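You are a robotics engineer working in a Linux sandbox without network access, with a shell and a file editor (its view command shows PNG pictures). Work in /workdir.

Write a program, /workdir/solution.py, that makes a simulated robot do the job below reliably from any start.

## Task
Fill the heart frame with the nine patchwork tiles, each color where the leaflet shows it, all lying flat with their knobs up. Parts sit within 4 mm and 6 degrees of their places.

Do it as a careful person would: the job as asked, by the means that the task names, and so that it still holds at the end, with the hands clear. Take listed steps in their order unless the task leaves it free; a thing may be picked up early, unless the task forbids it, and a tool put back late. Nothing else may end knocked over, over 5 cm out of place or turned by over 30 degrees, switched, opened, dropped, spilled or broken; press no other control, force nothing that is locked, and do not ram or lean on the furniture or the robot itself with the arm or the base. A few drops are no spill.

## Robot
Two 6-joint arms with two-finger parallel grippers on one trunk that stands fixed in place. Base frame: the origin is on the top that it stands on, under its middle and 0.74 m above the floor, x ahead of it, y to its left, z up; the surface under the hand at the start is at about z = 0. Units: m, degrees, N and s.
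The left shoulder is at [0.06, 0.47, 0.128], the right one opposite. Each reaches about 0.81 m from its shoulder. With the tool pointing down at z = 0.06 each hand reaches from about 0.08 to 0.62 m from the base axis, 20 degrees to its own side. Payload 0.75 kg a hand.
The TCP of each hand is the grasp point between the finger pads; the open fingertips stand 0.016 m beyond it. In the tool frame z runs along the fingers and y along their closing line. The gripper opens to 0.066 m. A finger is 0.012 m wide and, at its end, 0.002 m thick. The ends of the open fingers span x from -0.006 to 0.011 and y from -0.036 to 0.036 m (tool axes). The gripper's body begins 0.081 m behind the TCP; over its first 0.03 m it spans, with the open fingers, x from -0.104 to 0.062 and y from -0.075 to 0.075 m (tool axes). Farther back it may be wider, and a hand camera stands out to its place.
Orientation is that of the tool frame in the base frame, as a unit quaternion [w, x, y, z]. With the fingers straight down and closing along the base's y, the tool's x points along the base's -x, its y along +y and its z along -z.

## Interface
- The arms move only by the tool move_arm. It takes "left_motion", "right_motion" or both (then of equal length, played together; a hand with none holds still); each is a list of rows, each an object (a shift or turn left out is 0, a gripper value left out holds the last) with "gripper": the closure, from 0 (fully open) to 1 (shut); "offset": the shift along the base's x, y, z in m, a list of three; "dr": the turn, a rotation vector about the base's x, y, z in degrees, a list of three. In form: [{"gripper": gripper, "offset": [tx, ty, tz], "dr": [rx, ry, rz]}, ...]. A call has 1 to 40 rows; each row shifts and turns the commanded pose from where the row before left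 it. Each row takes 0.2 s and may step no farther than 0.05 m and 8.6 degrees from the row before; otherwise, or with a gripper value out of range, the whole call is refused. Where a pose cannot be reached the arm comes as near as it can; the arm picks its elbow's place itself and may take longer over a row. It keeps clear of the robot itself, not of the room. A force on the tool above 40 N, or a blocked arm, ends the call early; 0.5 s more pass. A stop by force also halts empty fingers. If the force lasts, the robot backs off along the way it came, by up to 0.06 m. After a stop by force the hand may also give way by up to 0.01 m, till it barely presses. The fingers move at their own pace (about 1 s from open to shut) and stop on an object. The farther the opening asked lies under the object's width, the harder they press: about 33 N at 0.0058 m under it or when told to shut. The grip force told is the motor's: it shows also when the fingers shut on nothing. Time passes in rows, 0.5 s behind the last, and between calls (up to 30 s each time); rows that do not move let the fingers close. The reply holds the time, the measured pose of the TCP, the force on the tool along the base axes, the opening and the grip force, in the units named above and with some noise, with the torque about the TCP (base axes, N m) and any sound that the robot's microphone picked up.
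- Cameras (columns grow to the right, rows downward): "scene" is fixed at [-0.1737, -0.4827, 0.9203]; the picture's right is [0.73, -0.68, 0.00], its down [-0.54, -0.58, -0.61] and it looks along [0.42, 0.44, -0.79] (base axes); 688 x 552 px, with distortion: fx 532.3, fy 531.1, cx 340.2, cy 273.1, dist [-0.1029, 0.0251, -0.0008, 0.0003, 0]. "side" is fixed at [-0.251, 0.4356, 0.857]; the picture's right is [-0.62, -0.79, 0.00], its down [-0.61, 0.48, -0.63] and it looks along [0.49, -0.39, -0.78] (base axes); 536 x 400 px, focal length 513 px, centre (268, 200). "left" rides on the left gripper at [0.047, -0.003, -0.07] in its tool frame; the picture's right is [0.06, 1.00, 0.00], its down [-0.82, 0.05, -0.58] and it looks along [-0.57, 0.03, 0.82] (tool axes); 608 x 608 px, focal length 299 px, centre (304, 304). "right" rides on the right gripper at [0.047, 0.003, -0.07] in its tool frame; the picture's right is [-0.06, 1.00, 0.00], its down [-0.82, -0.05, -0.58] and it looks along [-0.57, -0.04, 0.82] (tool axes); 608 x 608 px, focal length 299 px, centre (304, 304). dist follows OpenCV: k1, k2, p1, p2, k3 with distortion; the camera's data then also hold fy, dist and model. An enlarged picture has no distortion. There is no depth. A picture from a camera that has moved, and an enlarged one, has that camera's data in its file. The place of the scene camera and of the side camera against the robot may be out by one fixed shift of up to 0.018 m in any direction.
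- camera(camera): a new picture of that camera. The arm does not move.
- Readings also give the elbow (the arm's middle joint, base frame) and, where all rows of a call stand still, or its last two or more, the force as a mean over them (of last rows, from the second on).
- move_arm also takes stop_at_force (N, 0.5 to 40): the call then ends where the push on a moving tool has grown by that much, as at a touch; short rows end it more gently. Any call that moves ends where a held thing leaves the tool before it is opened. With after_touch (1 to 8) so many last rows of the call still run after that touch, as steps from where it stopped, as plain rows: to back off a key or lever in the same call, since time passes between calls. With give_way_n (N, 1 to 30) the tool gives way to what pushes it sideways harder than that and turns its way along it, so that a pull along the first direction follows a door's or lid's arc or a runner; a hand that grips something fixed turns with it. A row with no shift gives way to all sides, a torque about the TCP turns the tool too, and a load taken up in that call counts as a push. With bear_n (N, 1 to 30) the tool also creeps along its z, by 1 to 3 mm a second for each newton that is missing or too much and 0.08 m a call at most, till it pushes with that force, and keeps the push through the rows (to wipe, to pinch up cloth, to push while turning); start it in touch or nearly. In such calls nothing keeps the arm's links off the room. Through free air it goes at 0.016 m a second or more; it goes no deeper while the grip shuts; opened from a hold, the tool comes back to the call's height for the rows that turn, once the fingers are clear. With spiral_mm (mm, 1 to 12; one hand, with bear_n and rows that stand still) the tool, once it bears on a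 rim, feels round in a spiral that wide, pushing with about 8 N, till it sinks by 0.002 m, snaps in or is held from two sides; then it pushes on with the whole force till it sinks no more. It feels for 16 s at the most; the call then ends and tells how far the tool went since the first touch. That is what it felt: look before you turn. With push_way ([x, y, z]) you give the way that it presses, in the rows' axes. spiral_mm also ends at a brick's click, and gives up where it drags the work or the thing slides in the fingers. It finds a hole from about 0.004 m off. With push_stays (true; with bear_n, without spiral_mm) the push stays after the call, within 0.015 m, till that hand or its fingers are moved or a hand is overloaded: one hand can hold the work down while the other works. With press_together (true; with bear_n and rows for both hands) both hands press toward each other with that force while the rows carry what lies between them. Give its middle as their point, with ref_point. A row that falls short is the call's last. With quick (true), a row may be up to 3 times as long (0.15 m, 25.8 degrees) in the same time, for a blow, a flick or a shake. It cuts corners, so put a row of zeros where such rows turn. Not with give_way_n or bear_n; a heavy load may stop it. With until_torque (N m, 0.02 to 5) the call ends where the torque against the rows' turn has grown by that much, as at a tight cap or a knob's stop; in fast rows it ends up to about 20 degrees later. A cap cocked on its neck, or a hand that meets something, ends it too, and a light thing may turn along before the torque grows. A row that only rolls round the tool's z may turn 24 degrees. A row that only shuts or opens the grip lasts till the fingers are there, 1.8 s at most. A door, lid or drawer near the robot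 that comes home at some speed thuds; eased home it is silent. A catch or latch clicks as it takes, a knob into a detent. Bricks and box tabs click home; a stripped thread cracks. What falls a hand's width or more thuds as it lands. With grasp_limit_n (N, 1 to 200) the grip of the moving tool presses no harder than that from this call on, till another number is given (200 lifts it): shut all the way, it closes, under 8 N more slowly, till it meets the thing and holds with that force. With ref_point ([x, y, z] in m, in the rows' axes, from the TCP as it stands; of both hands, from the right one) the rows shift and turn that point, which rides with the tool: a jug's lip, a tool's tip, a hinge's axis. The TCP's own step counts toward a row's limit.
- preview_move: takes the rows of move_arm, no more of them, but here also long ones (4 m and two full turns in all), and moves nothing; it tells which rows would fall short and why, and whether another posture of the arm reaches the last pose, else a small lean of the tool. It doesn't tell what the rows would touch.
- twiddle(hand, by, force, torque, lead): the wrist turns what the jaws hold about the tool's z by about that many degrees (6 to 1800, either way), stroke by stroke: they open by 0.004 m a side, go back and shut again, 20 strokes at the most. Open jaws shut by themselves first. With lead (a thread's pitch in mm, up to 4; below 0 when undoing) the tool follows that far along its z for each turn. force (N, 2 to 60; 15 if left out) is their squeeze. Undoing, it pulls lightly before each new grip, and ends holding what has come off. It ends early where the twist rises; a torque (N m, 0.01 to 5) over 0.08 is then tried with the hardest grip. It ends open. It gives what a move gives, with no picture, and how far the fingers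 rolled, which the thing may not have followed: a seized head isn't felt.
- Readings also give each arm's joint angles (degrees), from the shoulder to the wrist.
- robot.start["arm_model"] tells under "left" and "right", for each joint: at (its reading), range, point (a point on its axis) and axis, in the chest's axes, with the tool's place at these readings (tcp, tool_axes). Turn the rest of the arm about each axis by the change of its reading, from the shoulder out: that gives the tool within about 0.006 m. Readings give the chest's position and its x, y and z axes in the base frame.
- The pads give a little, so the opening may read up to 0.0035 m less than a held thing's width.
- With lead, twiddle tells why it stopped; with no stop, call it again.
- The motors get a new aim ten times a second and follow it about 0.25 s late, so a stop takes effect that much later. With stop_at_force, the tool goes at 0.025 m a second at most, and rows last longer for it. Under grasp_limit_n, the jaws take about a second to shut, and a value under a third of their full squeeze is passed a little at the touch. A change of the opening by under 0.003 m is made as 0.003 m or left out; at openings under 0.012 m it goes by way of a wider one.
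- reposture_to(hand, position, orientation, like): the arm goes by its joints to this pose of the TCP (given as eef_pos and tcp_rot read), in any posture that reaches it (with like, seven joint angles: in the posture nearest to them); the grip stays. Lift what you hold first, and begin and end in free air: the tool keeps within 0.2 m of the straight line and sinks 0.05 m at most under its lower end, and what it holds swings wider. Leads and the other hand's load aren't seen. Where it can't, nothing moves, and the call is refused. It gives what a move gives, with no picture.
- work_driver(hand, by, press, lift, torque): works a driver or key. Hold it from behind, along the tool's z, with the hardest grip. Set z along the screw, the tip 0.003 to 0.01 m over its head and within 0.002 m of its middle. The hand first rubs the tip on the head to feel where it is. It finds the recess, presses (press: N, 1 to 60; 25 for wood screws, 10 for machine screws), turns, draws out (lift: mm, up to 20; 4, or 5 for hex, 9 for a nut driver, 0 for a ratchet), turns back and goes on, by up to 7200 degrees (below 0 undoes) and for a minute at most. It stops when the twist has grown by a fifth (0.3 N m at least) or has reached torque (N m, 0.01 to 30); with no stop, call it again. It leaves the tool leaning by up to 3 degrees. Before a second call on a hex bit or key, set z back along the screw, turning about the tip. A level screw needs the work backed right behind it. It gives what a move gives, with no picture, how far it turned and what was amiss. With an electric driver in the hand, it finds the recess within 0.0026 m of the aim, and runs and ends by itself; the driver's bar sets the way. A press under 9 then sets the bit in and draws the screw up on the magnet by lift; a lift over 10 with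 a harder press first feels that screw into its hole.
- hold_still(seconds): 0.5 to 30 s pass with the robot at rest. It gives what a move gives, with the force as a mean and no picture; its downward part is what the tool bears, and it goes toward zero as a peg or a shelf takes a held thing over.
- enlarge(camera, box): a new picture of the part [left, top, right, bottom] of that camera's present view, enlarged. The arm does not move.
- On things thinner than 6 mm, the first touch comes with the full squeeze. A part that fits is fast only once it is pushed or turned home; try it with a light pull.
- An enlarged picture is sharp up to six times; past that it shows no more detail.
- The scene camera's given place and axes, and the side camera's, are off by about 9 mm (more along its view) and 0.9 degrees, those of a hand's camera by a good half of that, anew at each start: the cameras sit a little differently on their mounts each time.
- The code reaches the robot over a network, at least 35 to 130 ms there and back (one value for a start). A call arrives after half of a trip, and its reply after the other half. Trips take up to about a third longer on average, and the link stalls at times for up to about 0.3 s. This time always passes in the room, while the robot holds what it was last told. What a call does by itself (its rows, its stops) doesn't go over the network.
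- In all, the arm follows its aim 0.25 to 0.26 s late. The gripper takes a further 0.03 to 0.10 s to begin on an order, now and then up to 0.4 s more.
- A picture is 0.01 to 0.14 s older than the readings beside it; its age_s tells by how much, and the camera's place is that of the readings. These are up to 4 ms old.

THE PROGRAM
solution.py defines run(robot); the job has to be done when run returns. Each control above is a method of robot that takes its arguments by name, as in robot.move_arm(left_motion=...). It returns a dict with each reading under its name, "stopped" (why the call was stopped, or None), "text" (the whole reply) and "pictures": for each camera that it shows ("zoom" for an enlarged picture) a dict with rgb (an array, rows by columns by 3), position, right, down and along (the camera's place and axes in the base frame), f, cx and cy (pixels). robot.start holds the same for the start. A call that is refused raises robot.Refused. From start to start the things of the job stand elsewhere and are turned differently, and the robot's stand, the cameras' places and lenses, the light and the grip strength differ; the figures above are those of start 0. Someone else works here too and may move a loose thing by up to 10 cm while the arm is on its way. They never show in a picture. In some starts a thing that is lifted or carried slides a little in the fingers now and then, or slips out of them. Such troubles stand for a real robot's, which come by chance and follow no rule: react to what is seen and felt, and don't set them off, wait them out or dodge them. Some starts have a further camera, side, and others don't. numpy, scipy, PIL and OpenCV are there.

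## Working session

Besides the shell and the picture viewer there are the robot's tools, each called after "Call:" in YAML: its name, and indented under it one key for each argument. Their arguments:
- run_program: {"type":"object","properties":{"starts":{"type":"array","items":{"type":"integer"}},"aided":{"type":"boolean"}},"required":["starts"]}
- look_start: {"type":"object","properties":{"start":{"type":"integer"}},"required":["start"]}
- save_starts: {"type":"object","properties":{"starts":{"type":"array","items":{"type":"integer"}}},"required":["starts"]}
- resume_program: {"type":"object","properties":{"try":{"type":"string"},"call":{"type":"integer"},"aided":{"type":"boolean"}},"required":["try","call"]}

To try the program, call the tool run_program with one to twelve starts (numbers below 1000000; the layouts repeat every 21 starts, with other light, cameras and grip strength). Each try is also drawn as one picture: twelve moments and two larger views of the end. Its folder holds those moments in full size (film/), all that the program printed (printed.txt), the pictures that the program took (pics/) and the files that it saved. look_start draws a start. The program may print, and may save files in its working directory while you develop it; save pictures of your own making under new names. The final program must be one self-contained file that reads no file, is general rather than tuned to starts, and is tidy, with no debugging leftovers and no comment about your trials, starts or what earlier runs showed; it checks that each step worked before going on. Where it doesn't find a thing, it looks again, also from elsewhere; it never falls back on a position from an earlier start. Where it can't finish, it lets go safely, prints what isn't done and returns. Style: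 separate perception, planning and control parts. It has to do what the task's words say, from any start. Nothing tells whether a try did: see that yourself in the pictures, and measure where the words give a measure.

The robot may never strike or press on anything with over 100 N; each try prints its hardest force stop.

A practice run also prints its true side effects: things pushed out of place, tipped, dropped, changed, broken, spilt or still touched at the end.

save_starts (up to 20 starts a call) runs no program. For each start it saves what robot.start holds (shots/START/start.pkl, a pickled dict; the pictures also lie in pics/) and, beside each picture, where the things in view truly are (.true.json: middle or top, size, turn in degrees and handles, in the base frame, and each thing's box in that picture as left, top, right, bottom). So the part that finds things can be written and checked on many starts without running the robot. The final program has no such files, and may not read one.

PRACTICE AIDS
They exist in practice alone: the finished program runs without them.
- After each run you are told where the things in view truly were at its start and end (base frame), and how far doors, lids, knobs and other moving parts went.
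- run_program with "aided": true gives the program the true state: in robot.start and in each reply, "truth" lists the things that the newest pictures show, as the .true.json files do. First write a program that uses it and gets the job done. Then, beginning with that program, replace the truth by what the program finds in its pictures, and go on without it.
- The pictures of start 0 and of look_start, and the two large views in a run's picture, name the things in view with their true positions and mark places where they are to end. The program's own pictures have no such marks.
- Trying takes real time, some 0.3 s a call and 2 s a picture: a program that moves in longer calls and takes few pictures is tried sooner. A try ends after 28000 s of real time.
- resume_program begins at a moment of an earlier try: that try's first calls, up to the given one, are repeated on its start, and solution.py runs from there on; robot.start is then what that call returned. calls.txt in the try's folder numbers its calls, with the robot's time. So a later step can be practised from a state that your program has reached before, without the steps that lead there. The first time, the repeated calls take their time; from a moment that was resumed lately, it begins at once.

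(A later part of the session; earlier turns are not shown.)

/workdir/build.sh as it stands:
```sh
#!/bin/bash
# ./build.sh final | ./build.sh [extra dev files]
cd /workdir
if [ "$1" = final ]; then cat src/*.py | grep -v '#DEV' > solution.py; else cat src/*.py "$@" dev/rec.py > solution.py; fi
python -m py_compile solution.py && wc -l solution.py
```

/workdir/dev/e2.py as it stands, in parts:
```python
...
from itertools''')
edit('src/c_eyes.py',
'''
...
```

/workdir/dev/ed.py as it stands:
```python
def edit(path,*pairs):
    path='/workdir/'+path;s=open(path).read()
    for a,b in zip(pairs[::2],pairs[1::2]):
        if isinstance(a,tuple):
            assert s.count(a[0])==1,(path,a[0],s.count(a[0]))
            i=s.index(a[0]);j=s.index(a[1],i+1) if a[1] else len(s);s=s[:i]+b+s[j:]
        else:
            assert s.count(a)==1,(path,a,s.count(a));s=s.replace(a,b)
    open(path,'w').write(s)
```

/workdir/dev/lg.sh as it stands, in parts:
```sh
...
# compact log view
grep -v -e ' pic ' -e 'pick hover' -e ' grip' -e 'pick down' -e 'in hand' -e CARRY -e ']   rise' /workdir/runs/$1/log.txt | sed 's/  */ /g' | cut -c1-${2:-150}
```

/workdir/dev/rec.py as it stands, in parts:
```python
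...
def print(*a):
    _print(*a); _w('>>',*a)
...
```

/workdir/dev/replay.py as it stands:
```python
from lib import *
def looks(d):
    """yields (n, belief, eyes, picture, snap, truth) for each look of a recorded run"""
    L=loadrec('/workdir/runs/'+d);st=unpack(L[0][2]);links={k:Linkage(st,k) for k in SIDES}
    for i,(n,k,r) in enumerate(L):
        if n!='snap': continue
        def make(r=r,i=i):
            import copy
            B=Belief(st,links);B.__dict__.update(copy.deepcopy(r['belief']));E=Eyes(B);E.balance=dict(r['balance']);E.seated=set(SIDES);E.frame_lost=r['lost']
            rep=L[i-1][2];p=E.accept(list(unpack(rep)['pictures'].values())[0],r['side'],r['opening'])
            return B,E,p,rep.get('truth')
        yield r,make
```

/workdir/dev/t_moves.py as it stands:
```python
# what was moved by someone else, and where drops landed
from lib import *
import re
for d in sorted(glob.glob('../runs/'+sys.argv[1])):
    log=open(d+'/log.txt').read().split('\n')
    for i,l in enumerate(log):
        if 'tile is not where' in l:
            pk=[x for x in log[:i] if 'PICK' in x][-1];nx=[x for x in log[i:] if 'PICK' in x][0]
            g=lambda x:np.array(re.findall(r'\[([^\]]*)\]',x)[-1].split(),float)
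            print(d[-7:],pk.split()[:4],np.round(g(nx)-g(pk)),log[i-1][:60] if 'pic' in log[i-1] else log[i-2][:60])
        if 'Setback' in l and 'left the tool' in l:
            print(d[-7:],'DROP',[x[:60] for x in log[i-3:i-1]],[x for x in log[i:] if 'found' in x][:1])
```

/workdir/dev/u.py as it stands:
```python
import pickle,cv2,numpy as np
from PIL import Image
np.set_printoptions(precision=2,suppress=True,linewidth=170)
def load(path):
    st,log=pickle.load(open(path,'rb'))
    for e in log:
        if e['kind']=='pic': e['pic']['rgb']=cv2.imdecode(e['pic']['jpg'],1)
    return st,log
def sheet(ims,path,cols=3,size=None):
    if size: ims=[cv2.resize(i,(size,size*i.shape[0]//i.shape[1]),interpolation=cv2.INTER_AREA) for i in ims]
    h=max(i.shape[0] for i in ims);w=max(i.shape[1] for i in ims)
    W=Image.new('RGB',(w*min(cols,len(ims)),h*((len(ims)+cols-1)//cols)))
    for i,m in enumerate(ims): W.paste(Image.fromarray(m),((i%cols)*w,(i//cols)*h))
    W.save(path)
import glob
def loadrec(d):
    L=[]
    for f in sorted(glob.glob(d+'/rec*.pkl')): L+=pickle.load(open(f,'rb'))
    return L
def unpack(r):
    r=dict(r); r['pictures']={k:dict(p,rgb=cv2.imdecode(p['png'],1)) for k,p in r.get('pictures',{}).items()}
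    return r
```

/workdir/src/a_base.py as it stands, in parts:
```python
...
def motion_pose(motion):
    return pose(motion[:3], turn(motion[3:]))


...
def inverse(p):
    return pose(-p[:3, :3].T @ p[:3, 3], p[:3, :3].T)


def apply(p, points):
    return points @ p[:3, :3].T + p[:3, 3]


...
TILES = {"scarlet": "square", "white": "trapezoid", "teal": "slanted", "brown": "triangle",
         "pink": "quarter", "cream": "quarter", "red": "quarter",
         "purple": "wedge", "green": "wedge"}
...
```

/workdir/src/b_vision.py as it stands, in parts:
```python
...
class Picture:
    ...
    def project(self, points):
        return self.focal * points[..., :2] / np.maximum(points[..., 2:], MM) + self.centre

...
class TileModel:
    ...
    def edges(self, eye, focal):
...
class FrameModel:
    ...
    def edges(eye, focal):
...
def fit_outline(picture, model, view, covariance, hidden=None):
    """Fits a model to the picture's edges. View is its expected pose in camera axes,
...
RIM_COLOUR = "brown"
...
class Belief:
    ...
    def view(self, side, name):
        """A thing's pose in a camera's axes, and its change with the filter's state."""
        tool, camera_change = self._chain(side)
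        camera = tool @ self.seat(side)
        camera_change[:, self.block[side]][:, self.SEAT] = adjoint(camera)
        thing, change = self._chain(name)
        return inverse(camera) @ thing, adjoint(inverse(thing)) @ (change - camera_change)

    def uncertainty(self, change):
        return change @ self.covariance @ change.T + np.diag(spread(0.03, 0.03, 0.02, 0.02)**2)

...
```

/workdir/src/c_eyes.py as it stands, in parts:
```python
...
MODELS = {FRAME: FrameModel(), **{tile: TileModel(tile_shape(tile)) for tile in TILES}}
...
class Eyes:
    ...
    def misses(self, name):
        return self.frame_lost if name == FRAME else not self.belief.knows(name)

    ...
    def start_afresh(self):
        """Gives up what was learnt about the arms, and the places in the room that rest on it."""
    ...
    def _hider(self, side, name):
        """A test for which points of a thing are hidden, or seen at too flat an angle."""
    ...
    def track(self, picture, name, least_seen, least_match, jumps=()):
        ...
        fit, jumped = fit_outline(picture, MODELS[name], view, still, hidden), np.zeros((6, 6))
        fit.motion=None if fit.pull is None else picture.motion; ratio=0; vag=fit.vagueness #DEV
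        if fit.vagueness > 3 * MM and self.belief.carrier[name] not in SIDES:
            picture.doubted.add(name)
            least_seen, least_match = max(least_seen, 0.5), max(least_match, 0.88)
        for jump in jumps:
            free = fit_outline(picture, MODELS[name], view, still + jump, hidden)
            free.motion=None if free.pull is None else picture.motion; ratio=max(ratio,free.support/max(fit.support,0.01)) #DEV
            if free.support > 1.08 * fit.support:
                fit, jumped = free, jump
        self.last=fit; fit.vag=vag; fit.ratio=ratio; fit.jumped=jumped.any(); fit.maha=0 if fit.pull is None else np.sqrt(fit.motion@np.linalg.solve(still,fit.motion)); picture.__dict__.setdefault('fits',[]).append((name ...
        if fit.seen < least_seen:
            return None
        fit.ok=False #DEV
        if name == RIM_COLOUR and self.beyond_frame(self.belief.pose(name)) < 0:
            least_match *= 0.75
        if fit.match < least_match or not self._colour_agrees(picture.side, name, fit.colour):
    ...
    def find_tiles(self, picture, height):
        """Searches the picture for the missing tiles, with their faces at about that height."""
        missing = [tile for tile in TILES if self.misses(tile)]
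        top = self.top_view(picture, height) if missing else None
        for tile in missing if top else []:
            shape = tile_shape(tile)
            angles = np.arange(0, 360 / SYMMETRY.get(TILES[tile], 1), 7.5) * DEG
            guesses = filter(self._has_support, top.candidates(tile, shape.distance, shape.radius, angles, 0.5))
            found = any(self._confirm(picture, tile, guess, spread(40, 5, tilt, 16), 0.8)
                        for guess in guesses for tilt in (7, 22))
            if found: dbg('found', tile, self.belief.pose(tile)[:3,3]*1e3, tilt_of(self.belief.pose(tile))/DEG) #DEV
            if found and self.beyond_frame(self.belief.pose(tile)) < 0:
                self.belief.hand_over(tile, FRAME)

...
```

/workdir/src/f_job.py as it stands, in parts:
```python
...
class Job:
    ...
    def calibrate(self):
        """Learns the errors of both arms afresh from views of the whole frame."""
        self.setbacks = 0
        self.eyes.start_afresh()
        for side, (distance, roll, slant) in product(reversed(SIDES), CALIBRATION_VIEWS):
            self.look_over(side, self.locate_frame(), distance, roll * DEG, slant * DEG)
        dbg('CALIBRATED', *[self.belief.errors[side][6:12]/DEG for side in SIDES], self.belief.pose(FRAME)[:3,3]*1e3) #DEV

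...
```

```bash
cd /workdir/dev && grep -e 'found' -e PICK -e '>>' ../runs/014_start25/log.txt | cut -c1-100 | head -24; rm -f ../tmp/a.png; python - <<'E'
import cv2
from u import sheet
ims=[cv2.imread(f'/workdir/runs/{d}/ov{k:03d}.jpg')[...,::-1][:480] for d,k in (('014_start14',237),('014_start25',251),('014_start25',120),('014_start25',14))]
sheet(ims,'/workdir/tmp/a.png',2,size=None)
E
```

```text
[3] found scarlet [ 355.3 -186.5   16.9] 1.0
[3] found brown [300.0  -2.3  17.2] 7.4
[3] found pink [ 389.5 -359.3   16.0] 10.5
[3] found green [ 461.0 -180.4   17.4] 0.7
[5] found frame [362.5  30.5  38.1]
[14] found red [365.9 350.4  16.7] 1.6
[14] found purple [491.8 267.7  16.5] 1.6
[16] found cream [212.4 380.1  16.0] 0.6
[19] found teal [ 249.1 -330.3   15.5] 0.4
[24] found white [473.9 417.5  15.9] 6.3
[24] PICK scarlet right 0.4 lean -8.0 True [ 354.0 -189.7   16.1] 0.8
[58] PICK white left 0.4 lean 8.0 True [473.8 419.4  15.3] 6.3
[85] PICK teal right 2.5 lean -17.0 True [ 248.7 -327.0   15.3] 0.1
[117] PICK brown left 0.7 lean 0.0 True [288.2 -21.7  32.7] 13.2
>> Setback: the brown tile is not where it was
[131] found brown [252.6 247.7  19.9] 0.5
[131] PICK brown left 0.0 lean 0.0 True [252.6 247.7  19.9] 0.5
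[162] PICK pink right 2.6 lean 0.0 False [ 394.3 -357.8   13.2] 10.6
[181] PICK pink left 0.1 lean -4.0 True [222.5 -48.2  17.3] 0.3
[210] PICK cream left 0.7 lean -8.0 True [208.9 382.0  17.7] 0.4
[242] PICK red left 2.0 lean -17.0 True [350.2 356.3  15.8] 0.1
>> Setback: the red tile is not where it was
[254] found red [350.2 356.2  16.5] 0.5
[254] PICK red left 2.0 lean -17.0 True [350.2 356.2  16.5] 0.5
```

View /workdir/tmp/a.png

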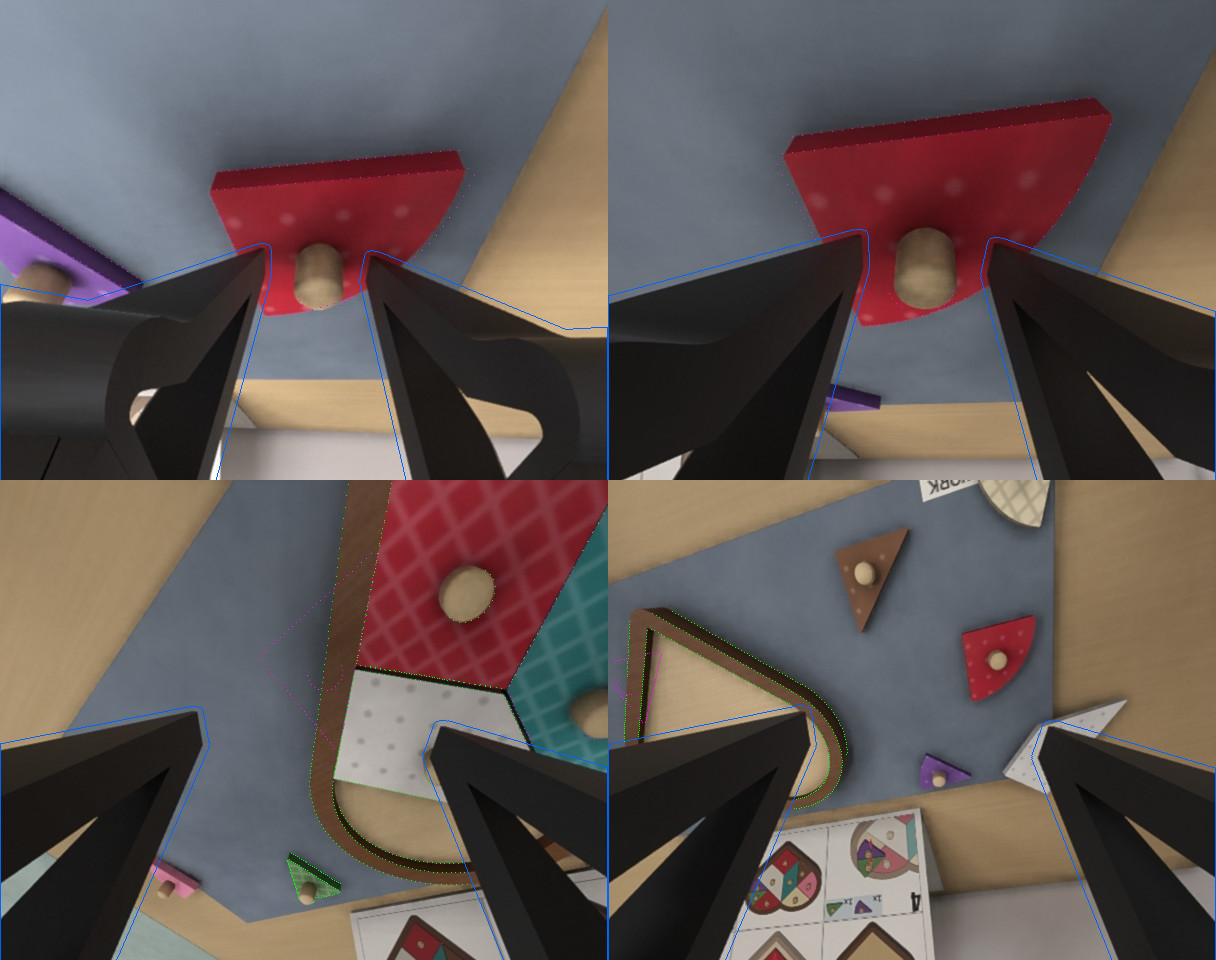

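```bash
cd /workdir/dev && grep -A9 '^\[242\] PICK' ../runs/014_start25/log.txt | cut -c1-120; grep -A14 '^\[254\] PICK' ../runs/014_start25/log.txt | cut -c1-120; rm -f ../tmp/a.png; cat > t_tmp.py <<'E'
from replay import *
ims=[]
for r,make in looks('014_start25'):
    if r['n'] in (249,251):
        B,E,p,tr=make();view,ch=B.view(p.side,'red');C=B.uncertainty(ch);hid=E._hider(p.side,'red')
        im=cv2.resize(np.uint8(p.rgb[60:360,150:530]*1.4),None,fx=2,fy=2,interpolation=cv2.INTER_CUBIC)
        f=fit_outline(p,MODELS['red'],view,C,hid);print(r['n'],f.match,f.support,p.motion*np.r_[[1e3]*3,[57]*3],np.sqrt(np.diag(C))*np.r_[[1e3]*3,[57]*3])
        for v,col in((view,(255,255,0)),(view@motion_pose(p.motion),(0,255,0))):
            e=MODELS['red'].edges(inverse(v)[:3,3],p.focal);uv=(p.project(apply(v,e.points))-[150,60]+.5)*2-.5
            for u in uv[~hid(v,e.points)]: cv2.circle(im,(int(round(u[0])),int(round(u[1]))),1,col,-1)
        ims.append(im)
sheet(ims,'../tmp/a.png',2,size=None)
E
python t_tmp.py
```

```text
[242] PICK red left 2.0 lean -17.0 True [350.2 356.3  15.8] 0.1
[244]     pic red:100/100/2 !pur:88/83/1
[247]     pic red:94/100/1
[247]   pick hover [-2.4 -0.6 34.0]
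[249]     pic red:89/100/1
[249]   pick hover [ 0.4 -0.4 29.9]
[251]     pic !red:69/78/6J1.10
>> Setback: the red tile is not where it was
[254]     pic fra:14/100/1 pur:100/94/0 bro:64/98/0 pin:37/100/1
[254] found red [350.2 356.2  16.5] 0.5
[254] PICK red left 2.0 lean -17.0 True [350.2 356.2  16.5] 0.5
[256]     pic red:100/100/1 pur:86/88/1
[259]     pic red:95/100/1
[259]   pick hover [-0.9  1.0 28.4]
[261]     pic red:77/100/1
[261]   pick down [0.8 0.2 1.4]
[262]   grip 14.5
[264]     pic red:65/92/1J1.13
[264]   in hand [-0.4 -0.1 -1.3  0.7  1.1  0.2]
[264]  CARRY red 0.4 True [99.7 29.7 -0.5]
[266]     pic red:65/92/0 fra:11/100/1 whi:39/100/1
[268]     pic red:65/92/0 fra:9/86/1 whi:36/100/1
[268]   hover [ 1.5  3.1 10.8  0.7  1.2  0.9] room -2.2 of 0.7 [ 3.3 -2.9  0.7]
[270]     pic red:65/89/0 fra:10/95/1 whi:38/100/0
[270]   hover [ 0.6 -0.4 20.5  0.3 -0.6  0.2] room 0.0 of 0.7 [-0.1 -2.3  1.3]
249 1.0 0.7710094450701843 [ 0.24  0.08  0.11 -0.02  0.08  0.02] [0.25 0.26 0.31 0.35 0.26 0.16]
251 1.0 0.593459955492964 [ 0.28  0.1   0.   -0.06  0.02  0.02] [0.46 0.45 0.48 0.32 0.24 0.16]
```

View /workdir/tmp/a.png

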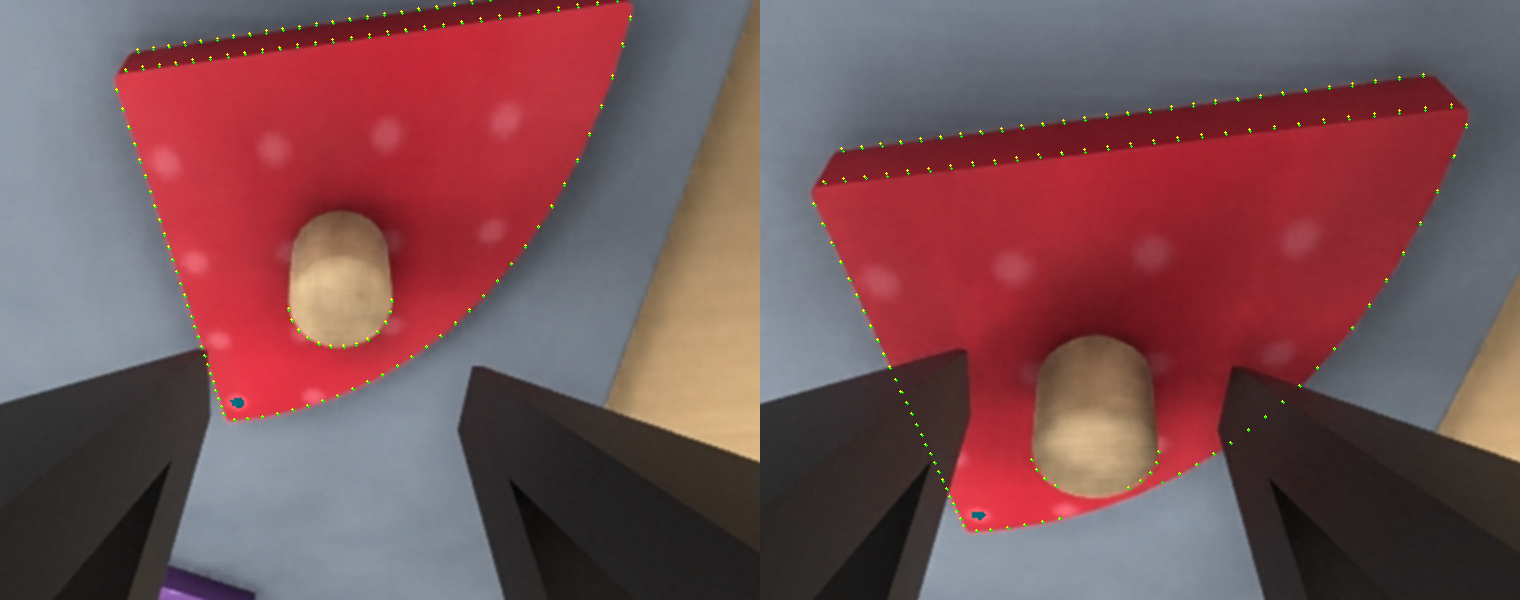

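```bash
cd /workdir/dev && python - <<'E'
from ed import edit
edit('src/c_eyes.py','''            if free.support > 1.08 * fit.support:''','''            if free.support * free.match > 1.08 * fit.support * fit.match:''',
'''        """Searches the picture for the missing tiles, with their faces at about that height."""
        missing = [tile for tile in TILES if self.misses(tile)]
''','''        """Searches the picture for the missing tiles, with their faces at about that height.
        The tile that has the rim's colour has to wait till the frame is found."""
        missing = [tile for tile in filter(self.misses, TILES) if tile != RIM_COLOUR or not self.frame_lost]
''')
E
cd .. && ./build.sh
```

```text
2019 solution.py
```

Call:
run_program:
  starts: [26,30,31,32,33,34,35,36,37,38,39,40]
  aided: true

```text
start 26: the program ran to its end; ended at 907 s after 430 calls; force stops 0; side effects: none; picture: runs/015_start26/film.png
truly, at the start (base frame, m): heart frame middle [0.37, -0.015, 0.024], turned -95.0 degrees; square tile middle [0.291, -0.328, 0.024], turned 165.0 degrees; trapezoid tile middle [0.537, 0.279, 0.024], turned -3.0 degrees; slanted tile middle [0.186, -0.204, 0.022], turned -109.0 degrees; triangle tile middle [0.283, 0.203, 0.024], turned 40.0 degrees; quarter tile middle [0.49, -0.367, 0.024], turned 27.0 degrees; quarter tile middle [0.294, 0.322, 0.024], turned -140.0 degrees; quarter tile middle [0.39, 0.3, 0.024], turned -50.0 degrees; wedge tile middle [0.451, -0.228, 0.024], turned -35.0 degrees; wedge tile middle [0.384, 0.188, 0.024], turned 15.0 degrees; patchwork project board middle [0.37, -0.015, 0.005], turned -95.0 degrees; patchwork leaflet middle [0.636, -0.037, 0.133], turned -95.0 degrees
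truly, at the end (base frame, m): heart frame middle [0.369, -0.015, 0.024], turned -95.0 degrees; square tile middle [0.308, -0.01, 0.044], turned -5.0 degrees; trapezoid tile middle [0.378, -0.065, 0.044], turned -95.0 degrees; slanted tile middle [0.384, 0.007, 0.044], turned -95.0 degrees; triangle tile middle [0.363, 0.058, 0.044], turned -94.0 degrees; quarter tile middle [0.415, 0.067, 0.044], turned -95.0 degrees; quarter tile middle [0.447, 0.028, 0.044], turned -95.0 degrees; quarter tile middle [0.44, -0.069, 0.044], turned -95.0 degrees; wedge tile middle [0.426, -0.104, 0.044], turned -95.0 degrees; wedge tile middle [0.376, -0.1, 0.044], turned -95.0 degrees; patchwork project board middle [0.37, -0.015, 0.005], turned -95.0 degrees
STOPPED 44 stopped in row 6 (right hand): the held thing left the tool; the commanded pose is now the measured one
Setback: stopped in row 6 (right hand): the held thing left the tool; the commanded pose is now the measured one
Setback: the frame is not where it was
Setback: the teal tile is not where it was
All nine tiles are in place.
wall 981 cpu 85

start 30: the program ran to its end; ended at 896 s after 401 calls; force stops 0; side effects: none; picture: runs/015_start30/film.png
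truly, at the start (base frame, m): heart frame middle [0.356, 0.037, 0.024], turned -90.0 degrees; square tile middle [0.351, -0.188, 0.024], turned -131.0 degrees; trapezoid tile middle [0.471, 0.315, 0.024], turned -45.0 degrees; slanted tile middle [0.195, -0.291, 0.023], turned 15.0 degrees; triangle tile middle [0.252, 0.247, 0.024], turned 45.0 degrees; quarter tile middle [0.517, -0.359, 0.02], turned 0.0 degrees; quarter tile middle [0.253, 0.367, 0.024], turned -135.0 degrees; quarter tile middle [0.351, 0.353, 0.024], turned -45.0 degrees; wedge tile middle [0.454, -0.169, 0.024], turned -30.0 degrees; wedge tile middle [0.354, 0.241, 0.024], turned 20.0 degrees; patchwork project board middle [0.356, 0.037, 0.005], turned -90.0 degrees; patchwork leaflet middle [0.639, -0.004, 0.133], turned -94.0 degrees
truly, at the end (base frame, m): heart frame middle [0.356, 0.037, 0.024], turned -90.0 degrees; square tile middle [0.295, 0.037, 0.044], turned 180.0 degrees; trapezoid tile middle [0.368, -0.011, 0.044], turned -90.0 degrees; slanted tile middle [0.37, 0.062, 0.044], turned -90.0 degrees; triangle tile middle [0.344, 0.111, 0.044], turned -90.0 degrees; quarter tile middle [0.395, 0.123, 0.044], turned -90.0 degrees; quarter tile middle [0.431, 0.086, 0.044], turned -90.0 degrees; quarter tile middle [0.43, -0.011, 0.044], turned -89.0 degrees; wedge tile middle [0.418, -0.048, 0.044], turned -90.0 degrees; wedge tile middle [0.368, -0.048, 0.044], turned -90.0 degrees; patchwork project board middle [0.356, 0.037, 0.005], turned -90.0 degrees
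Setback: the purple tile is not where it was
All nine tiles are in place.
wall 967 cpu 83

start 31: the program ran to its end; ended at 792 s after 370 calls; force stops 0; side effects: none; picture: runs/015_start31/film.png
truly, at the start (base frame, m): heart frame middle [0.314, -0.002, 0.024], turned -92.0 degrees; square tile middle [0.296, -0.246, 0.024], turned 161.0 degrees; trapezoid tile middle [0.481, 0.348, 0.024], turned 117.0 degrees; slanted tile middle [0.176, -0.232, 0.024], turned 179.0 degrees; triangle tile middle [0.203, 0.244, 0.024], turned -99.0 degrees; quarter tile middle [0.445, -0.356, 0.024], turned -23.0 degrees; quarter tile middle [0.203, 0.382, 0.024], turned -101.0 degrees; quarter tile middle [0.323, 0.367, 0.024], turned -98.0 degrees; wedge tile middle [0.258, -0.359, 0.024], turned 158.0 degrees; wedge tile middle [0.318, 0.202, 0.024], turned 18.0 degrees; patchwork project board middle [0.315, -0.002, 0.005], turned -92.0 degrees; patchwork leaflet middle [0.6, 0.028, 0.133], turned -89.0 degrees
truly, at the end (base frame, m): heart frame middle [0.314, -0.002, 0.024], turned -92.0 degrees; square tile middle [0.253, 0.0, 0.044], turned 178.0 degrees; trapezoid tile middle [0.325, -0.05, 0.044], turned -91.0 degrees; slanted tile middle [0.327, 0.023, 0.044], turned 89.0 degrees; triangle tile middle [0.305, 0.072, 0.044], turned -92.0 degrees; quarter tile middle [0.356, 0.082, 0.044], turned -92.0 degrees; quarter tile middle [0.39, 0.046, 0.044], turned -94.0 degrees; quarter tile middle [0.388, -0.052, 0.044], turned -91.0 degrees; wedge tile middle [0.375, -0.089, 0.044], turned -92.0 degrees; wedge tile middle [0.325, -0.087, 0.044], turned -92.0 degrees; patchwork project board middle [0.315, -0.002, 0.005],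 turned -92.0 degrees
Setback: the scarlet tile is not where it was
All nine tiles are in place.
wall 882 cpu 76

start 32: the program ran to its end; ended at 728 s after 346 calls; force stops 0; side effects: none; picture: runs/015_start32/film.png
truly, at the start (base frame, m): heart frame middle [0.205, 0.043, 0.024], turned 85.0 degrees; square tile middle [0.306, -0.211, 0.024], turned -137.0 degrees; trapezoid tile middle [0.477, 0.276, 0.024], turned -51.0 degrees; slanted tile middle [0.147, -0.243, 0.023], turned -34.0 degrees; triangle tile middle [0.427, 0.092, 0.024], turned 9.0 degrees; quarter tile middle [0.431, -0.328, 0.024], turned 18.0 degrees; quarter tile middle [0.241, 0.382, 0.024], turned 114.0 degrees; quarter tile middle [0.362, 0.326, 0.024], turned -51.0 degrees; wedge tile middle [0.249, -0.354, 0.024], turned 107.0 degrees; wedge tile middle [0.353, 0.215, 0.024], turned 14.0 degrees; patchwork project board middle [0.335, 0.012, 0.005], turned -96.0 degrees; patchwork leaflet middle [0.6, -0.017, 0.133], turned -96.0 degrees
truly, at the end (base frame, m): heart frame middle [0.205, 0.043, 0.024], turned 85.0 degrees; square tile middle [0.264, 0.037, 0.044], turned -95.0 degrees; trapezoid tile middle [0.197, 0.092, 0.044], turned 85.0 degrees; slanted tile middle [0.19, 0.019, 0.044], turned -95.0 degrees; triangle tile middle [0.208, -0.031, 0.044], turned 85.0 degrees; quarter tile middle [0.159, -0.039, 0.044], turned 85.0 degrees; quarter tile middle [0.129, 0.0, 0.043], turned 84.0 degrees; quarter tile middle [0.136, 0.096, 0.043], turned 86.0 degrees; wedge tile middle [0.15, 0.132, 0.043], turned 86.0 degrees; wedge tile middle [0.2, 0.128, 0.044], turned 85.0 degrees; patchwork project board middle [0.335, 0.012, 0.005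], turned -96.0 degrees
All nine tiles are in place.
wall 810 cpu 65

start 33: the program ran to its end; ended at 947 s after 435 calls; force stops 0; side effects: none; picture: runs/015_start33/film.png
truly, at the start (base frame, m): heart frame middle [0.335, -0.027, 0.024], turned -90.0 degrees; square tile middle [0.17, -0.273, 0.022], turned 127.0 degrees; trapezoid tile middle [0.509, 0.265, 0.021], turned -82.0 degrees; slanted tile middle [0.369, -0.405, 0.024], turned 39.0 degrees; triangle tile middle [0.166, -0.102, 0.02], turned -3.0 degrees; quarter tile middle [0.513, -0.396, 0.019], turned -54.0 degrees; quarter tile middle [0.157, 0.352, 0.02], turned -92.0 degrees; quarter tile middle [0.328, 0.288, 0.024], turned -45.0 degrees; wedge tile middle [0.41, -0.226, 0.024], turned 94.0 degrees; wedge tile middle [0.332, 0.176, 0.024], turned 20.0 degrees; patchwork project board middle [0.335, -0.027, 0.005], turned -90.0 degrees; patchwork leaflet middle [0.606, -0.083, 0.133], turned -90.0 degrees
truly, at the end (base frame, m): heart frame middle [0.334, -0.027, 0.024], turned -90.0 degrees; square tile middle [0.273, -0.027, 0.044], turned 0.0 degrees; trapezoid tile middle [0.347, -0.077, 0.044], turned -90.0 degrees; slanted tile middle [0.347, -0.004, 0.044], turned -90.0 degrees; triangle tile middle [0.322, 0.046, 0.044], turned -90.0 degrees; quarter tile middle [0.372, 0.059, 0.044], turned -89.0 degrees; quarter tile middle [0.408, 0.023, 0.044], turned -90.0 degrees; quarter tile middle [0.41, -0.075, 0.044], turned -90.0 degrees; wedge tile middle [0.398, -0.111, 0.044], turned -89.0 degrees; wedge tile middle [0.348, -0.112, 0.044], turned -90.0 degrees; patchwork project board middle [0.335, -0.027, 0.005], turned -90.0 degrees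; patchwork leaflet middle [0.606, -0.083, 0.133], turned -90.0 degrees
Setback: the purple tile is not where it was
All nine tiles are in place.
wall 1024 cpu 90

start 34: the program ran to its end; ended at 887 s after 406 calls; force stops 0; side effects: none; picture: runs/015_start34/film.png
truly, at the start (base frame, m): heart frame middle [0.34, -0.017, 0.024], turned -98.0 degrees; square tile middle [0.306, -0.239, 0.024], turned -139.0 degrees; trapezoid tile middle [0.519, 0.31, 0.024], turned -172.0 degrees; slanted tile middle [0.165, -0.218, 0.024], turned 140.0 degrees; triangle tile middle [0.303, 0.17, 0.024], turned 71.0 degrees; quarter tile middle [0.35, -0.424, 0.02], turned -108.0 degrees; quarter tile middle [0.237, 0.349, 0.024], turned -146.0 degrees; quarter tile middle [0.378, 0.296, 0.024], turned -53.0 degrees; wedge tile middle [0.428, -0.322, 0.024], turned -121.0 degrees; wedge tile middle [0.472, 0.15, 0.024], turned 165.0 degrees; patchwork project board middle [0.341, -0.017, 0.005], turned -98.0 degrees; patchwork leaflet middle [0.614, -0.07, 0.133], turned -96.0 degrees
truly, at the end (base frame, m): heart frame middle [0.34, -0.017, 0.024], turned -98.0 degrees; square tile middle [0.279, -0.009, 0.044], turned 172.0 degrees; trapezoid tile middle [0.346, -0.068, 0.044], turned -98.0 degrees; slanted tile middle [0.356, 0.005, 0.044], turned -98.0 degrees; triangle tile middle [0.339, 0.057, 0.044], turned -98.0 degrees; quarter tile middle [0.389, 0.062, 0.044], turned -96.0 degrees; quarter tile middle [0.42, 0.022, 0.044], turned -97.0 degrees; quarter tile middle [0.408, -0.076, 0.044], turned -98.0 degrees; wedge tile middle [0.391, -0.11, 0.044], turned -97.0 degrees; wedge tile middle [0.343, -0.103, 0.044], turned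 -98.0 degrees; patchwork project board middle [0.341, -0.017, 0.005], turned -98.0 degrees
All nine tiles are in place.
wall 975 cpu 81

start 35: the program ran to its end; ended at 855 s after 396 calls; force stops 0; side effects: none; picture: runs/015_start35/film.png
truly, at the start (base frame, m): heart frame middle [0.347, 0.0, 0.024], turned -89.0 degrees; square tile middle [0.346, -0.225, 0.024], turned -130.0 degrees; trapezoid tile middle [0.457, 0.279, 0.024], turned -44.0 degrees; slanted tile middle [0.206, -0.304, 0.024], turned 170.0 degrees; triangle tile middle [0.216, 0.223, 0.024], turned 94.0 degrees; quarter tile middle [0.495, -0.32, 0.024], turned 121.0 degrees; quarter tile middle [0.238, 0.328, 0.024], turned -134.0 degrees; quarter tile middle [0.337, 0.315, 0.024], turned -44.0 degrees; wedge tile middle [0.469, -0.206, 0.024], turned 61.0 degrees; wedge tile middle [0.342, 0.203, 0.024], turned 21.0 degrees; patchwork project board middle [0.348, 0.0, 0.005], turned -89.0 degrees; patchwork leaflet middle [0.627, -0.004, 0.133], turned -93.0 degrees
truly, at the end (base frame, m): heart frame middle [0.347, 0.0, 0.024], turned -89.0 degrees; square tile middle [0.286, -0.002, 0.044], turned 91.0 degrees; trapezoid tile middle [0.36, -0.049, 0.044], turned -90.0 degrees; slanted tile middle [0.359, 0.024, 0.044], turned 90.0 degrees; triangle tile middle [0.334, 0.073, 0.044], turned -89.0 degrees; quarter tile middle [0.383, 0.084, 0.044], turned -88.0 degrees; quarter tile middle [0.42, 0.05, 0.044], turned -90.0 degrees; quarter tile middle [0.423, -0.048, 0.044], turned -89.0 degrees; wedge tile middle [0.412, -0.083, 0.044], turned -89.0 degrees; wedge tile middle [0.361, -0.085, 0.044], turned -89.0 degrees; patchwork project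 board middle [0.348, 0.0, 0.005], turned -89.0 degrees
Setback: the cream tile is not where it was
All nine tiles are in place.
wall 932 cpu 80

start 36: the program ran to its end; ended at 932 s after 431 calls; force stops 0; side effects: none; picture: runs/015_start36/film.png
truly, at the start (base frame, m): heart frame middle [0.328, -0.045, 0.024], turned -92.0 degrees; square tile middle [0.357, -0.253, 0.024], turned -17.0 degrees; trapezoid tile middle [0.45, 0.229, 0.024], turned -47.0 degrees; slanted tile middle [0.287, -0.441, 0.022], turned 15.0 degrees; triangle tile middle [0.182, 0.197, 0.024], turned 80.0 degrees; quarter tile middle [0.49, -0.391, 0.02], turned -31.0 degrees; quarter tile middle [0.172, 0.309, 0.021], turned 72.0 degrees; quarter tile middle [0.331, 0.27, 0.024], turned -47.0 degrees; wedge tile middle [0.194, -0.294, 0.024], turned 145.0 degrees; wedge tile middle [0.331, 0.158, 0.024], turned 18.0 degrees; patchwork project board middle [0.329, -0.045, 0.005], turned -92.0 degrees; patchwork leaflet middle [0.595, -0.053, 0.133], turned -92.0 degrees
truly, at the end (base frame, m): heart frame middle [0.327, -0.046, 0.024], turned -92.0 degrees; square tile middle [0.267, -0.045, 0.044], turned -92.0 degrees; trapezoid tile middle [0.338, -0.095, 0.044], turned -92.0 degrees; slanted tile middle [0.342, -0.022, 0.044], turned -92.0 degrees; triangle tile middle [0.318, 0.029, 0.044], turned -92.0 degrees; quarter tile middle [0.368, 0.038, 0.044], turned -91.0 degrees; quarter tile middle [0.402, 0.0, 0.044], turned -92.0 degrees; quarter tile middle [0.4, -0.097, 0.044], turned -92.0 degrees; wedge tile middle [0.387, -0.133, 0.044], turned -92.0 degrees; wedge tile middle [0.338, -0.132, 0.044], turned -93.0 degrees; patchwork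 project board middle [0.328, -0.045, 0.005], turned -92.0 degrees
All nine tiles are in place.
wall 1005 cpu 90

start 37: the program ran to its end; ended at 916 s after 415 calls; force stops 0; side effects: none; picture: runs/015_start37/film.png
truly, at the start (base frame, m): heart frame middle [0.357, -0.017, 0.024], turned -88.0 degrees; square tile middle [0.343, -0.271, 0.024], turned -86.0 degrees; trapezoid tile middle [0.464, 0.264, 0.024], turned -43.0 degrees; slanted tile middle [0.216, -0.288, 0.024], turned 161.0 degrees; triangle tile middle [0.221, 0.188, 0.024], turned 82.0 degrees; quarter tile middle [0.361, -0.377, 0.024], turned -89.0 degrees; quarter tile middle [0.216, 0.336, 0.024], turned -168.0 degrees; quarter tile middle [0.343, 0.298, 0.024], turned -43.0 degrees; wedge tile middle [0.461, -0.22, 0.024], turned -28.0 degrees; wedge tile middle [0.349, 0.186, 0.024], turned 22.0 degrees; patchwork project board middle [0.358, -0.017, 0.005], turned -88.0 degrees; patchwork leaflet middle [0.634, -0.004, 0.133], turned -90.0 degrees
truly, at the end (base frame, m): heart frame middle [0.357, -0.017, 0.024], turned -89.0 degrees; square tile middle [0.296, -0.019, 0.044], turned -179.0 degrees; trapezoid tile middle [0.371, -0.066, 0.044], turned -89.0 degrees; slanted tile middle [0.368, 0.007, 0.044], turned -89.0 degrees; triangle tile middle [0.343, 0.056, 0.044], turned -88.0 degrees; quarter tile middle [0.392, 0.068, 0.044], turned -88.0 degrees; quarter tile middle [0.43, 0.035, 0.044], turned -89.0 degrees; quarter tile middle [0.433, -0.064, 0.044], turned -88.0 degrees; wedge tile middle [0.423, -0.1, 0.044], turned -88.0 degrees; wedge tile middle [0.372, -0.102, 0.044], turned -89.0 degrees; patchwork project board middle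 [0.358, -0.017, 0.005], turned -88.0 degrees
Setback: the pink tile is not where it was
All nine tiles are in place.
wall 993 cpu 86

start 38: the program ran to its end; ended at 916 s after 419 calls; force stops 0; side effects: none; picture: runs/015_start38/film.png
truly, at the start (base frame, m): heart frame middle [0.339, -0.003, 0.024], turned -96.0 degrees; square tile middle [0.31, -0.226, 0.024], turned -137.0 degrees; trapezoid tile middle [0.483, 0.261, 0.024], turned -51.0 degrees; slanted tile middle [0.152, -0.205, 0.022], turned 34.0 degrees; triangle tile middle [0.258, 0.217, 0.024], turned 39.0 degrees; quarter tile middle [0.382, -0.384, 0.024], turned 38.0 degrees; quarter tile middle [0.217, 0.396, 0.022], turned 145.0 degrees; quarter tile middle [0.368, 0.311, 0.024], turned -51.0 degrees; wedge tile middle [0.415, -0.218, 0.024], turned -36.0 degrees; wedge tile middle [0.359, 0.2, 0.024], turned 14.0 degrees; patchwork project board middle [0.34, -0.003, 0.005], turned -96.0 degrees; patchwork leaflet middle [0.609, -0.033, 0.133], turned -95.0 degrees
truly, at the end (base frame, m): heart frame middle [0.338, -0.001, 0.024], turned -96.0 degrees; square tile middle [0.278, 0.005, 0.044], turned 174.0 degrees; trapezoid tile middle [0.345, -0.051, 0.044], turned -96.0 degrees; slanted tile middle [0.353, 0.021, 0.044], turned -96.0 degrees; triangle tile middle [0.336, 0.073, 0.044], turned -96.0 degrees; quarter tile middle [0.386, 0.079, 0.044], turned -96.0 degrees; quarter tile middle [0.418, 0.039, 0.044], turned -96.0 degrees; quarter tile middle [0.407, -0.058, 0.044], turned -97.0 degrees; wedge tile middle [0.392, -0.092, 0.044], turned -96.0 degrees; wedge tile middle [0.343, -0.088, 0.044], turned -96.0 degrees; patchwork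 project board middle [0.34, -0.003, 0.005], turned -96.0 degrees
Setback: the scarlet tile is not where it was
Setback: the frame is not where it was
All nine tiles are in place.
wall 1004 cpu 88

start 39: the program ran to its end; ended at 710 s after 333 calls; force stops 0; side effects: none; picture: runs/015_start39/film.png
truly, at the start (base frame, m): heart frame middle [0.277, 0.007, 0.024], turned -89.0 degrees; square tile middle [0.305, -0.21, 0.024], turned 70.0 degrees; trapezoid tile middle [0.449, 0.366, 0.021], turned 43.0 degrees; slanted tile middle [0.113, -0.292, 0.022], turned -73.0 degrees; triangle tile middle [0.121, 0.212, 0.024], turned -64.0 degrees; quarter tile middle [0.39, -0.376, 0.023], turned 134.0 degrees; quarter tile middle [0.171, 0.336, 0.024], turned -134.0 degrees; quarter tile middle [0.269, 0.322, 0.024], turned -44.0 degrees; wedge tile middle [0.43, -0.249, 0.024], turned -94.0 degrees; wedge tile middle [0.393, 0.228, 0.024], turned 5.0 degrees; patchwork project board middle [0.278, 0.007, 0.005], turned -89.0 degrees
truly, at the end (base frame, m): heart frame middle [0.277, 0.007, 0.024], turned -90.0 degrees; square tile middle [0.216, 0.006, 0.044], turned 1.0 degrees; trapezoid tile middle [0.289, -0.042, 0.044], turned -90.0 degrees; slanted tile middle [0.29, 0.031, 0.044], turned 90.0 degrees; triangle tile middle [0.264, 0.08, 0.044], turned -90.0 degrees; quarter tile middle [0.315, 0.092, 0.044], turned -90.0 degrees; quarter tile middle [0.352, 0.057, 0.044], turned -90.0 degrees; quarter tile middle [0.353, -0.041, 0.044], turned -89.0 degrees; wedge tile middle [0.34, -0.077, 0.044], turned -90.0 degrees; wedge tile middle [0.292, -0.079, 0.044], turned -91.0 degrees; patchwork project board middle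 [0.278, 0.007, 0.005], turned -89.0 degrees
All nine tiles are in place.
wall 813 cpu 67

start 40: the program ran to its end; ended at 776 s after 363 calls; force stops 0; side effects: none; picture: runs/015_start40/film.png
truly, at the start (base frame, m): heart frame middle [0.331, 0.049, 0.024], turned -89.0 degrees; square tile middle [0.33, -0.176, 0.024], turned -130.0 degrees; trapezoid tile middle [0.441, 0.328, 0.024], turned -44.0 degrees; slanted tile middle [0.209, -0.27, 0.024], turned 14.0 degrees; triangle tile middle [0.224, 0.257, 0.024], turned 46.0 degrees; quarter tile middle [0.476, -0.262, 0.024], turned 103.0 degrees; quarter tile middle [0.196, 0.384, 0.024], turned 172.0 degrees; quarter tile middle [0.321, 0.364, 0.024], turned -44.0 degrees; wedge tile middle [0.432, -0.156, 0.024], turned -29.0 degrees; wedge tile middle [0.326, 0.252, 0.024], turned 21.0 degrees; patchwork project board middle [0.332, 0.049, 0.005], turned -89.0 degrees
truly, at the end (base frame, m): heart frame middle [0.331, 0.048, 0.024], turned -89.0 degrees; square tile middle [0.27, 0.047, 0.044], turned -179.0 degrees; trapezoid tile middle [0.343, 0.0, 0.044], turned -89.0 degrees; slanted tile middle [0.343, 0.074, 0.044], turned -90.0 degrees; triangle tile middle [0.318, 0.122, 0.044], turned -89.0 degrees; quarter tile middle [0.369, 0.134, 0.044], turned -90.0 degrees; quarter tile middle [0.404, 0.099, 0.044], turned -90.0 degrees; quarter tile middle [0.406, 0.002, 0.044], turned -89.0 degrees; wedge tile middle [0.396, -0.035, 0.044], turned -89.0 degrees; wedge tile middle [0.344, -0.036, 0.044], turned -90.0 degrees; patchwork project board middle [0.332, 0.049, 0.005], turned -89.0 degrees
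All nine tiles are in place.
wall 879 cpu 74
```

```bash
cd /workdir/dev && python t_moves.py '015*' | cut -c1-230; for s in 26 38; do grep -B7 -A6 'frame is not where' ../runs/015_start$s/log.txt | sed 's/  */ /g' | cut -c1-150; echo; done; python t_odd.py '015*' | cut -c1-220; cat t_odd.py
```

```text
start26 DROP ['[43]   in hand [ 1.0 -0.7 -0.1  0.2 -0.5  0.1]', '[43]  CARRY scarlet 0.0 True [-35.0 -35.0  -0.5]'] ['[49] found scarlet [ 283.5 -336.1   16.7] 0.2']
start26 ['[131]', 'PICK', 'teal', 'right'] [-71.  38.  -6.] [134]     pic !tea:100/23/9J1.59
start30 ['[287]', 'PICK', 'purple', 'left'] [ 57. -23.  -2.] [292]     pic !pur:91/53/9J1.41
start31 ['[30]', 'PICK', 'scarlet', 'right'] [ 40. -61.  -1.] [36]     pic !sca:77/24/7J1.60
start33 ['[323]', 'PICK', 'purple', 'left'] [81. -6. -2.] [329]     pic fra:6/100/1 !pur:82/0/0
start35 ['[195]', 'PICK', 'cream', 'left'] [ 21. -92.   1.] [200]     pic !cre:80/57/33J30.03
start37 ['[168]', 'PICK', 'pink', 'left'] [-88. -47.  -0.] [174]     pic !pin:72/22/10J1.38
start38 ['[33]', 'PICK', 'scarlet', 'right'] [-54. -63.   1.] [38]     pic !sca:78/3/8 gre:75/100/1
[100] pic whi:56/100/0 fra:16/100/1 sca:30/100/0
[100] hover [ 0.1 1.2 15.7 0.2 -0.0 0.4] room 0.6 of 2.0 [ 2.3 -3.2 1.0]
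[102] pic whi:56/100/0 fra:15/100/1
[102] hover [ 0.9 0.8 14.6 0.0 -0.0 0.3] room 1.2 of 2.1 [-0.3 -0.2 0.2]
[105] pic whi:56/100/0 fra:10/100/0 sca:30/100/0
[105] in? [ 1.1 0.4 2.1 -0.1 -0.5 -0.0] rise 2.5 [ 1.1 -0.8 1.4]
[107] pic whi:55/100/13J1.86 !fra:8/63/1
>> Setback: the frame is not where it was
[111] pic bro:92/98/1 red:86/100/1 pur:88/98/1 gre:100/95/0
[111] found frame [362.2 -27.1 37.1]
[111] CARRY white 0.5 True [ 38.9 -15.6 -0.5]
[114] pic whi:61/100/31J6.25 fra:13/98/0
[116] pic whi:61/100/1 fra:17/89/1
[116] hover [ 0.3 -1.3 27.8 0.0 0.4 -0.1] room 0.7 of 2.1 [ 1.8 -3.1 0.8]

[86] pic whi:66/97/0 !fra:16/71/1 sca:33/100/1
[86] hover [ 2.7 -0.1 21.6 -0.3 -0.7 -0.1] room 1.9 of 2.1 [ 0.7 -2.2 0.9]
[88] pic whi:66/100/0 fra:14/98/1 sca:34/100/0
[88] hover [ 0.3 -0.3 14.3 -0.1 -0.3 0.2] room 1.6 of 2.1 [ 1.4 -3.1 1.7]
[91] pic whi:66/100/15J1.76 fra:10/100/1 sca:30/100/1
[91] in? [ 1.9 -0.8 0.6 -0.2 0.2 -0.1] rise 0.9 [ 1.1 -3.2 6.7]
[93] pic whi:66/100/13J2.61 !fra:9/73/0
>> Setback: the frame is not where it was
[97] pic bro:91/97/0 gre:91/98/1
[97] found frame [326.2 7.3 38.1]
[97] CARRY white 0.2 True [ 38.9 -15.6 -0.5]
[100] pic whi:66/100/7J1.22 fra:13/100/1 sca:40/100/2
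[102] pic whi:66/100/0j1.06 fra:12/94/1 sca:36/100/1
[102] hover [ 0.2 1.1 28.8 0.0 -0.1 0.2] room 0.9 of 2.1 [ 1.8 -3.4 0.8]

015_start26 F (23, 216) overhang 47 picks 14 rise max 1.6 seen ['9', '9'] off 2.6 0.5d 44 stopped in row 6 (right hand): the held thing left the tool; the comma
015_start30 F (13, 274) overhang 56 picks 12 rise max 1.5 seen ['9', '9'] off 1.8 0.9d
015_start31 F (12, 257) overhang 57 picks 12 rise max 1.3 seen ['9', '9'] off 2.5 1.7d
015_start32 F (8, 301) overhang 41 picks 9 rise max 2.4 seen ['9', '9'] off 2.9 1.0d
015_start33 F (18, 281) overhang 64 picks 14 rise max 1.1 seen ['9', '9'] off 2.3 0.4d
015_start34 F (14, 232) overhang 55 picks 12 rise max 1.8 seen ['9', '9'] off 2.2 2.1d
015_start35 F (13, 223) overhang 55 picks 13 rise max 1.6 seen ['9', '9'] off 2.3 0.8d
015_start36 F (7, 301) overhang 65 picks 13 rise max 1.7 seen ['9', '9'] off 1.2 0.8d
015_start37 F (8, 382) overhang 59 picks 14 rise max 1.5 seen ['9', '9'] off 2.5 0.8d
015_start38 F (11, 133) overhang 61 picks 13 rise max 1.1 seen ['9', '9'] off 2.0 0.3d
015_start39 F (7, 241) overhang 62 picks 9 rise max 1.9 seen ['9', '9'] off 2.1 1.5d
015_start40 F (12, 264) overhang 57 picks 10 rise max 1.8 seen ['9', '9'] off 3.1 1.0d
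from lib import *
import re
for d in sorted(sum([glob.glob('/workdir/runs/'+a) for a in sys.argv[1:]],[])):
    L=loadrec(d);st=unpack(L[0][2]);links={k:Linkage(st,k) for k in SIDES};calls=[e for e in L if e[0] not in('snap','start')];out=[];F=(0,0);ov=0
    for i,(n,k,r) in enumerate(calls):
        if n!='move_arm': continue
        for l in r.get('text','refused').split('\n'):
            if not re.match(r'(t:|left_|right_|chest|(left|right) joints allow)',l): out.append('%d %s'%(i+1,l[:70]))
        if 'text' in r:
            F=max(F,(round(max(np.linalg.norm(r[s+'_ft_force']) for s in SIDES)),i+1));ov=max(ov,links['left'].overhang(links['left'].angles(read_tool(r,'left'))))
    log=open(d+'/log.txt').read();R=[float(x) for m in re.findall(r'\]   rise \d (.*)',log) for x in re.findall(r'-?\d+\.\d',m)]
    S=np.array([[float(x) for x in m] for m in re.findall(r'\((\S+) (\S+) (\S+)d\)',(re.findall('STATE.*',log) or ['(0 0 0d)'])[-1])])
    print(d.split('/')[-1],'F',F,'overhang %.0f'%(ov*1e3),'picks',log.count('PICK'),'rise max',max(R or [0]),'seen',re.findall(r'\]   rise (\d)',log)[-2:],'off %.1f %.1fd'%(np.hypot(S[:,0],S[:,1]).max(),abs(S[:,2]).max()),*out[:6])
```

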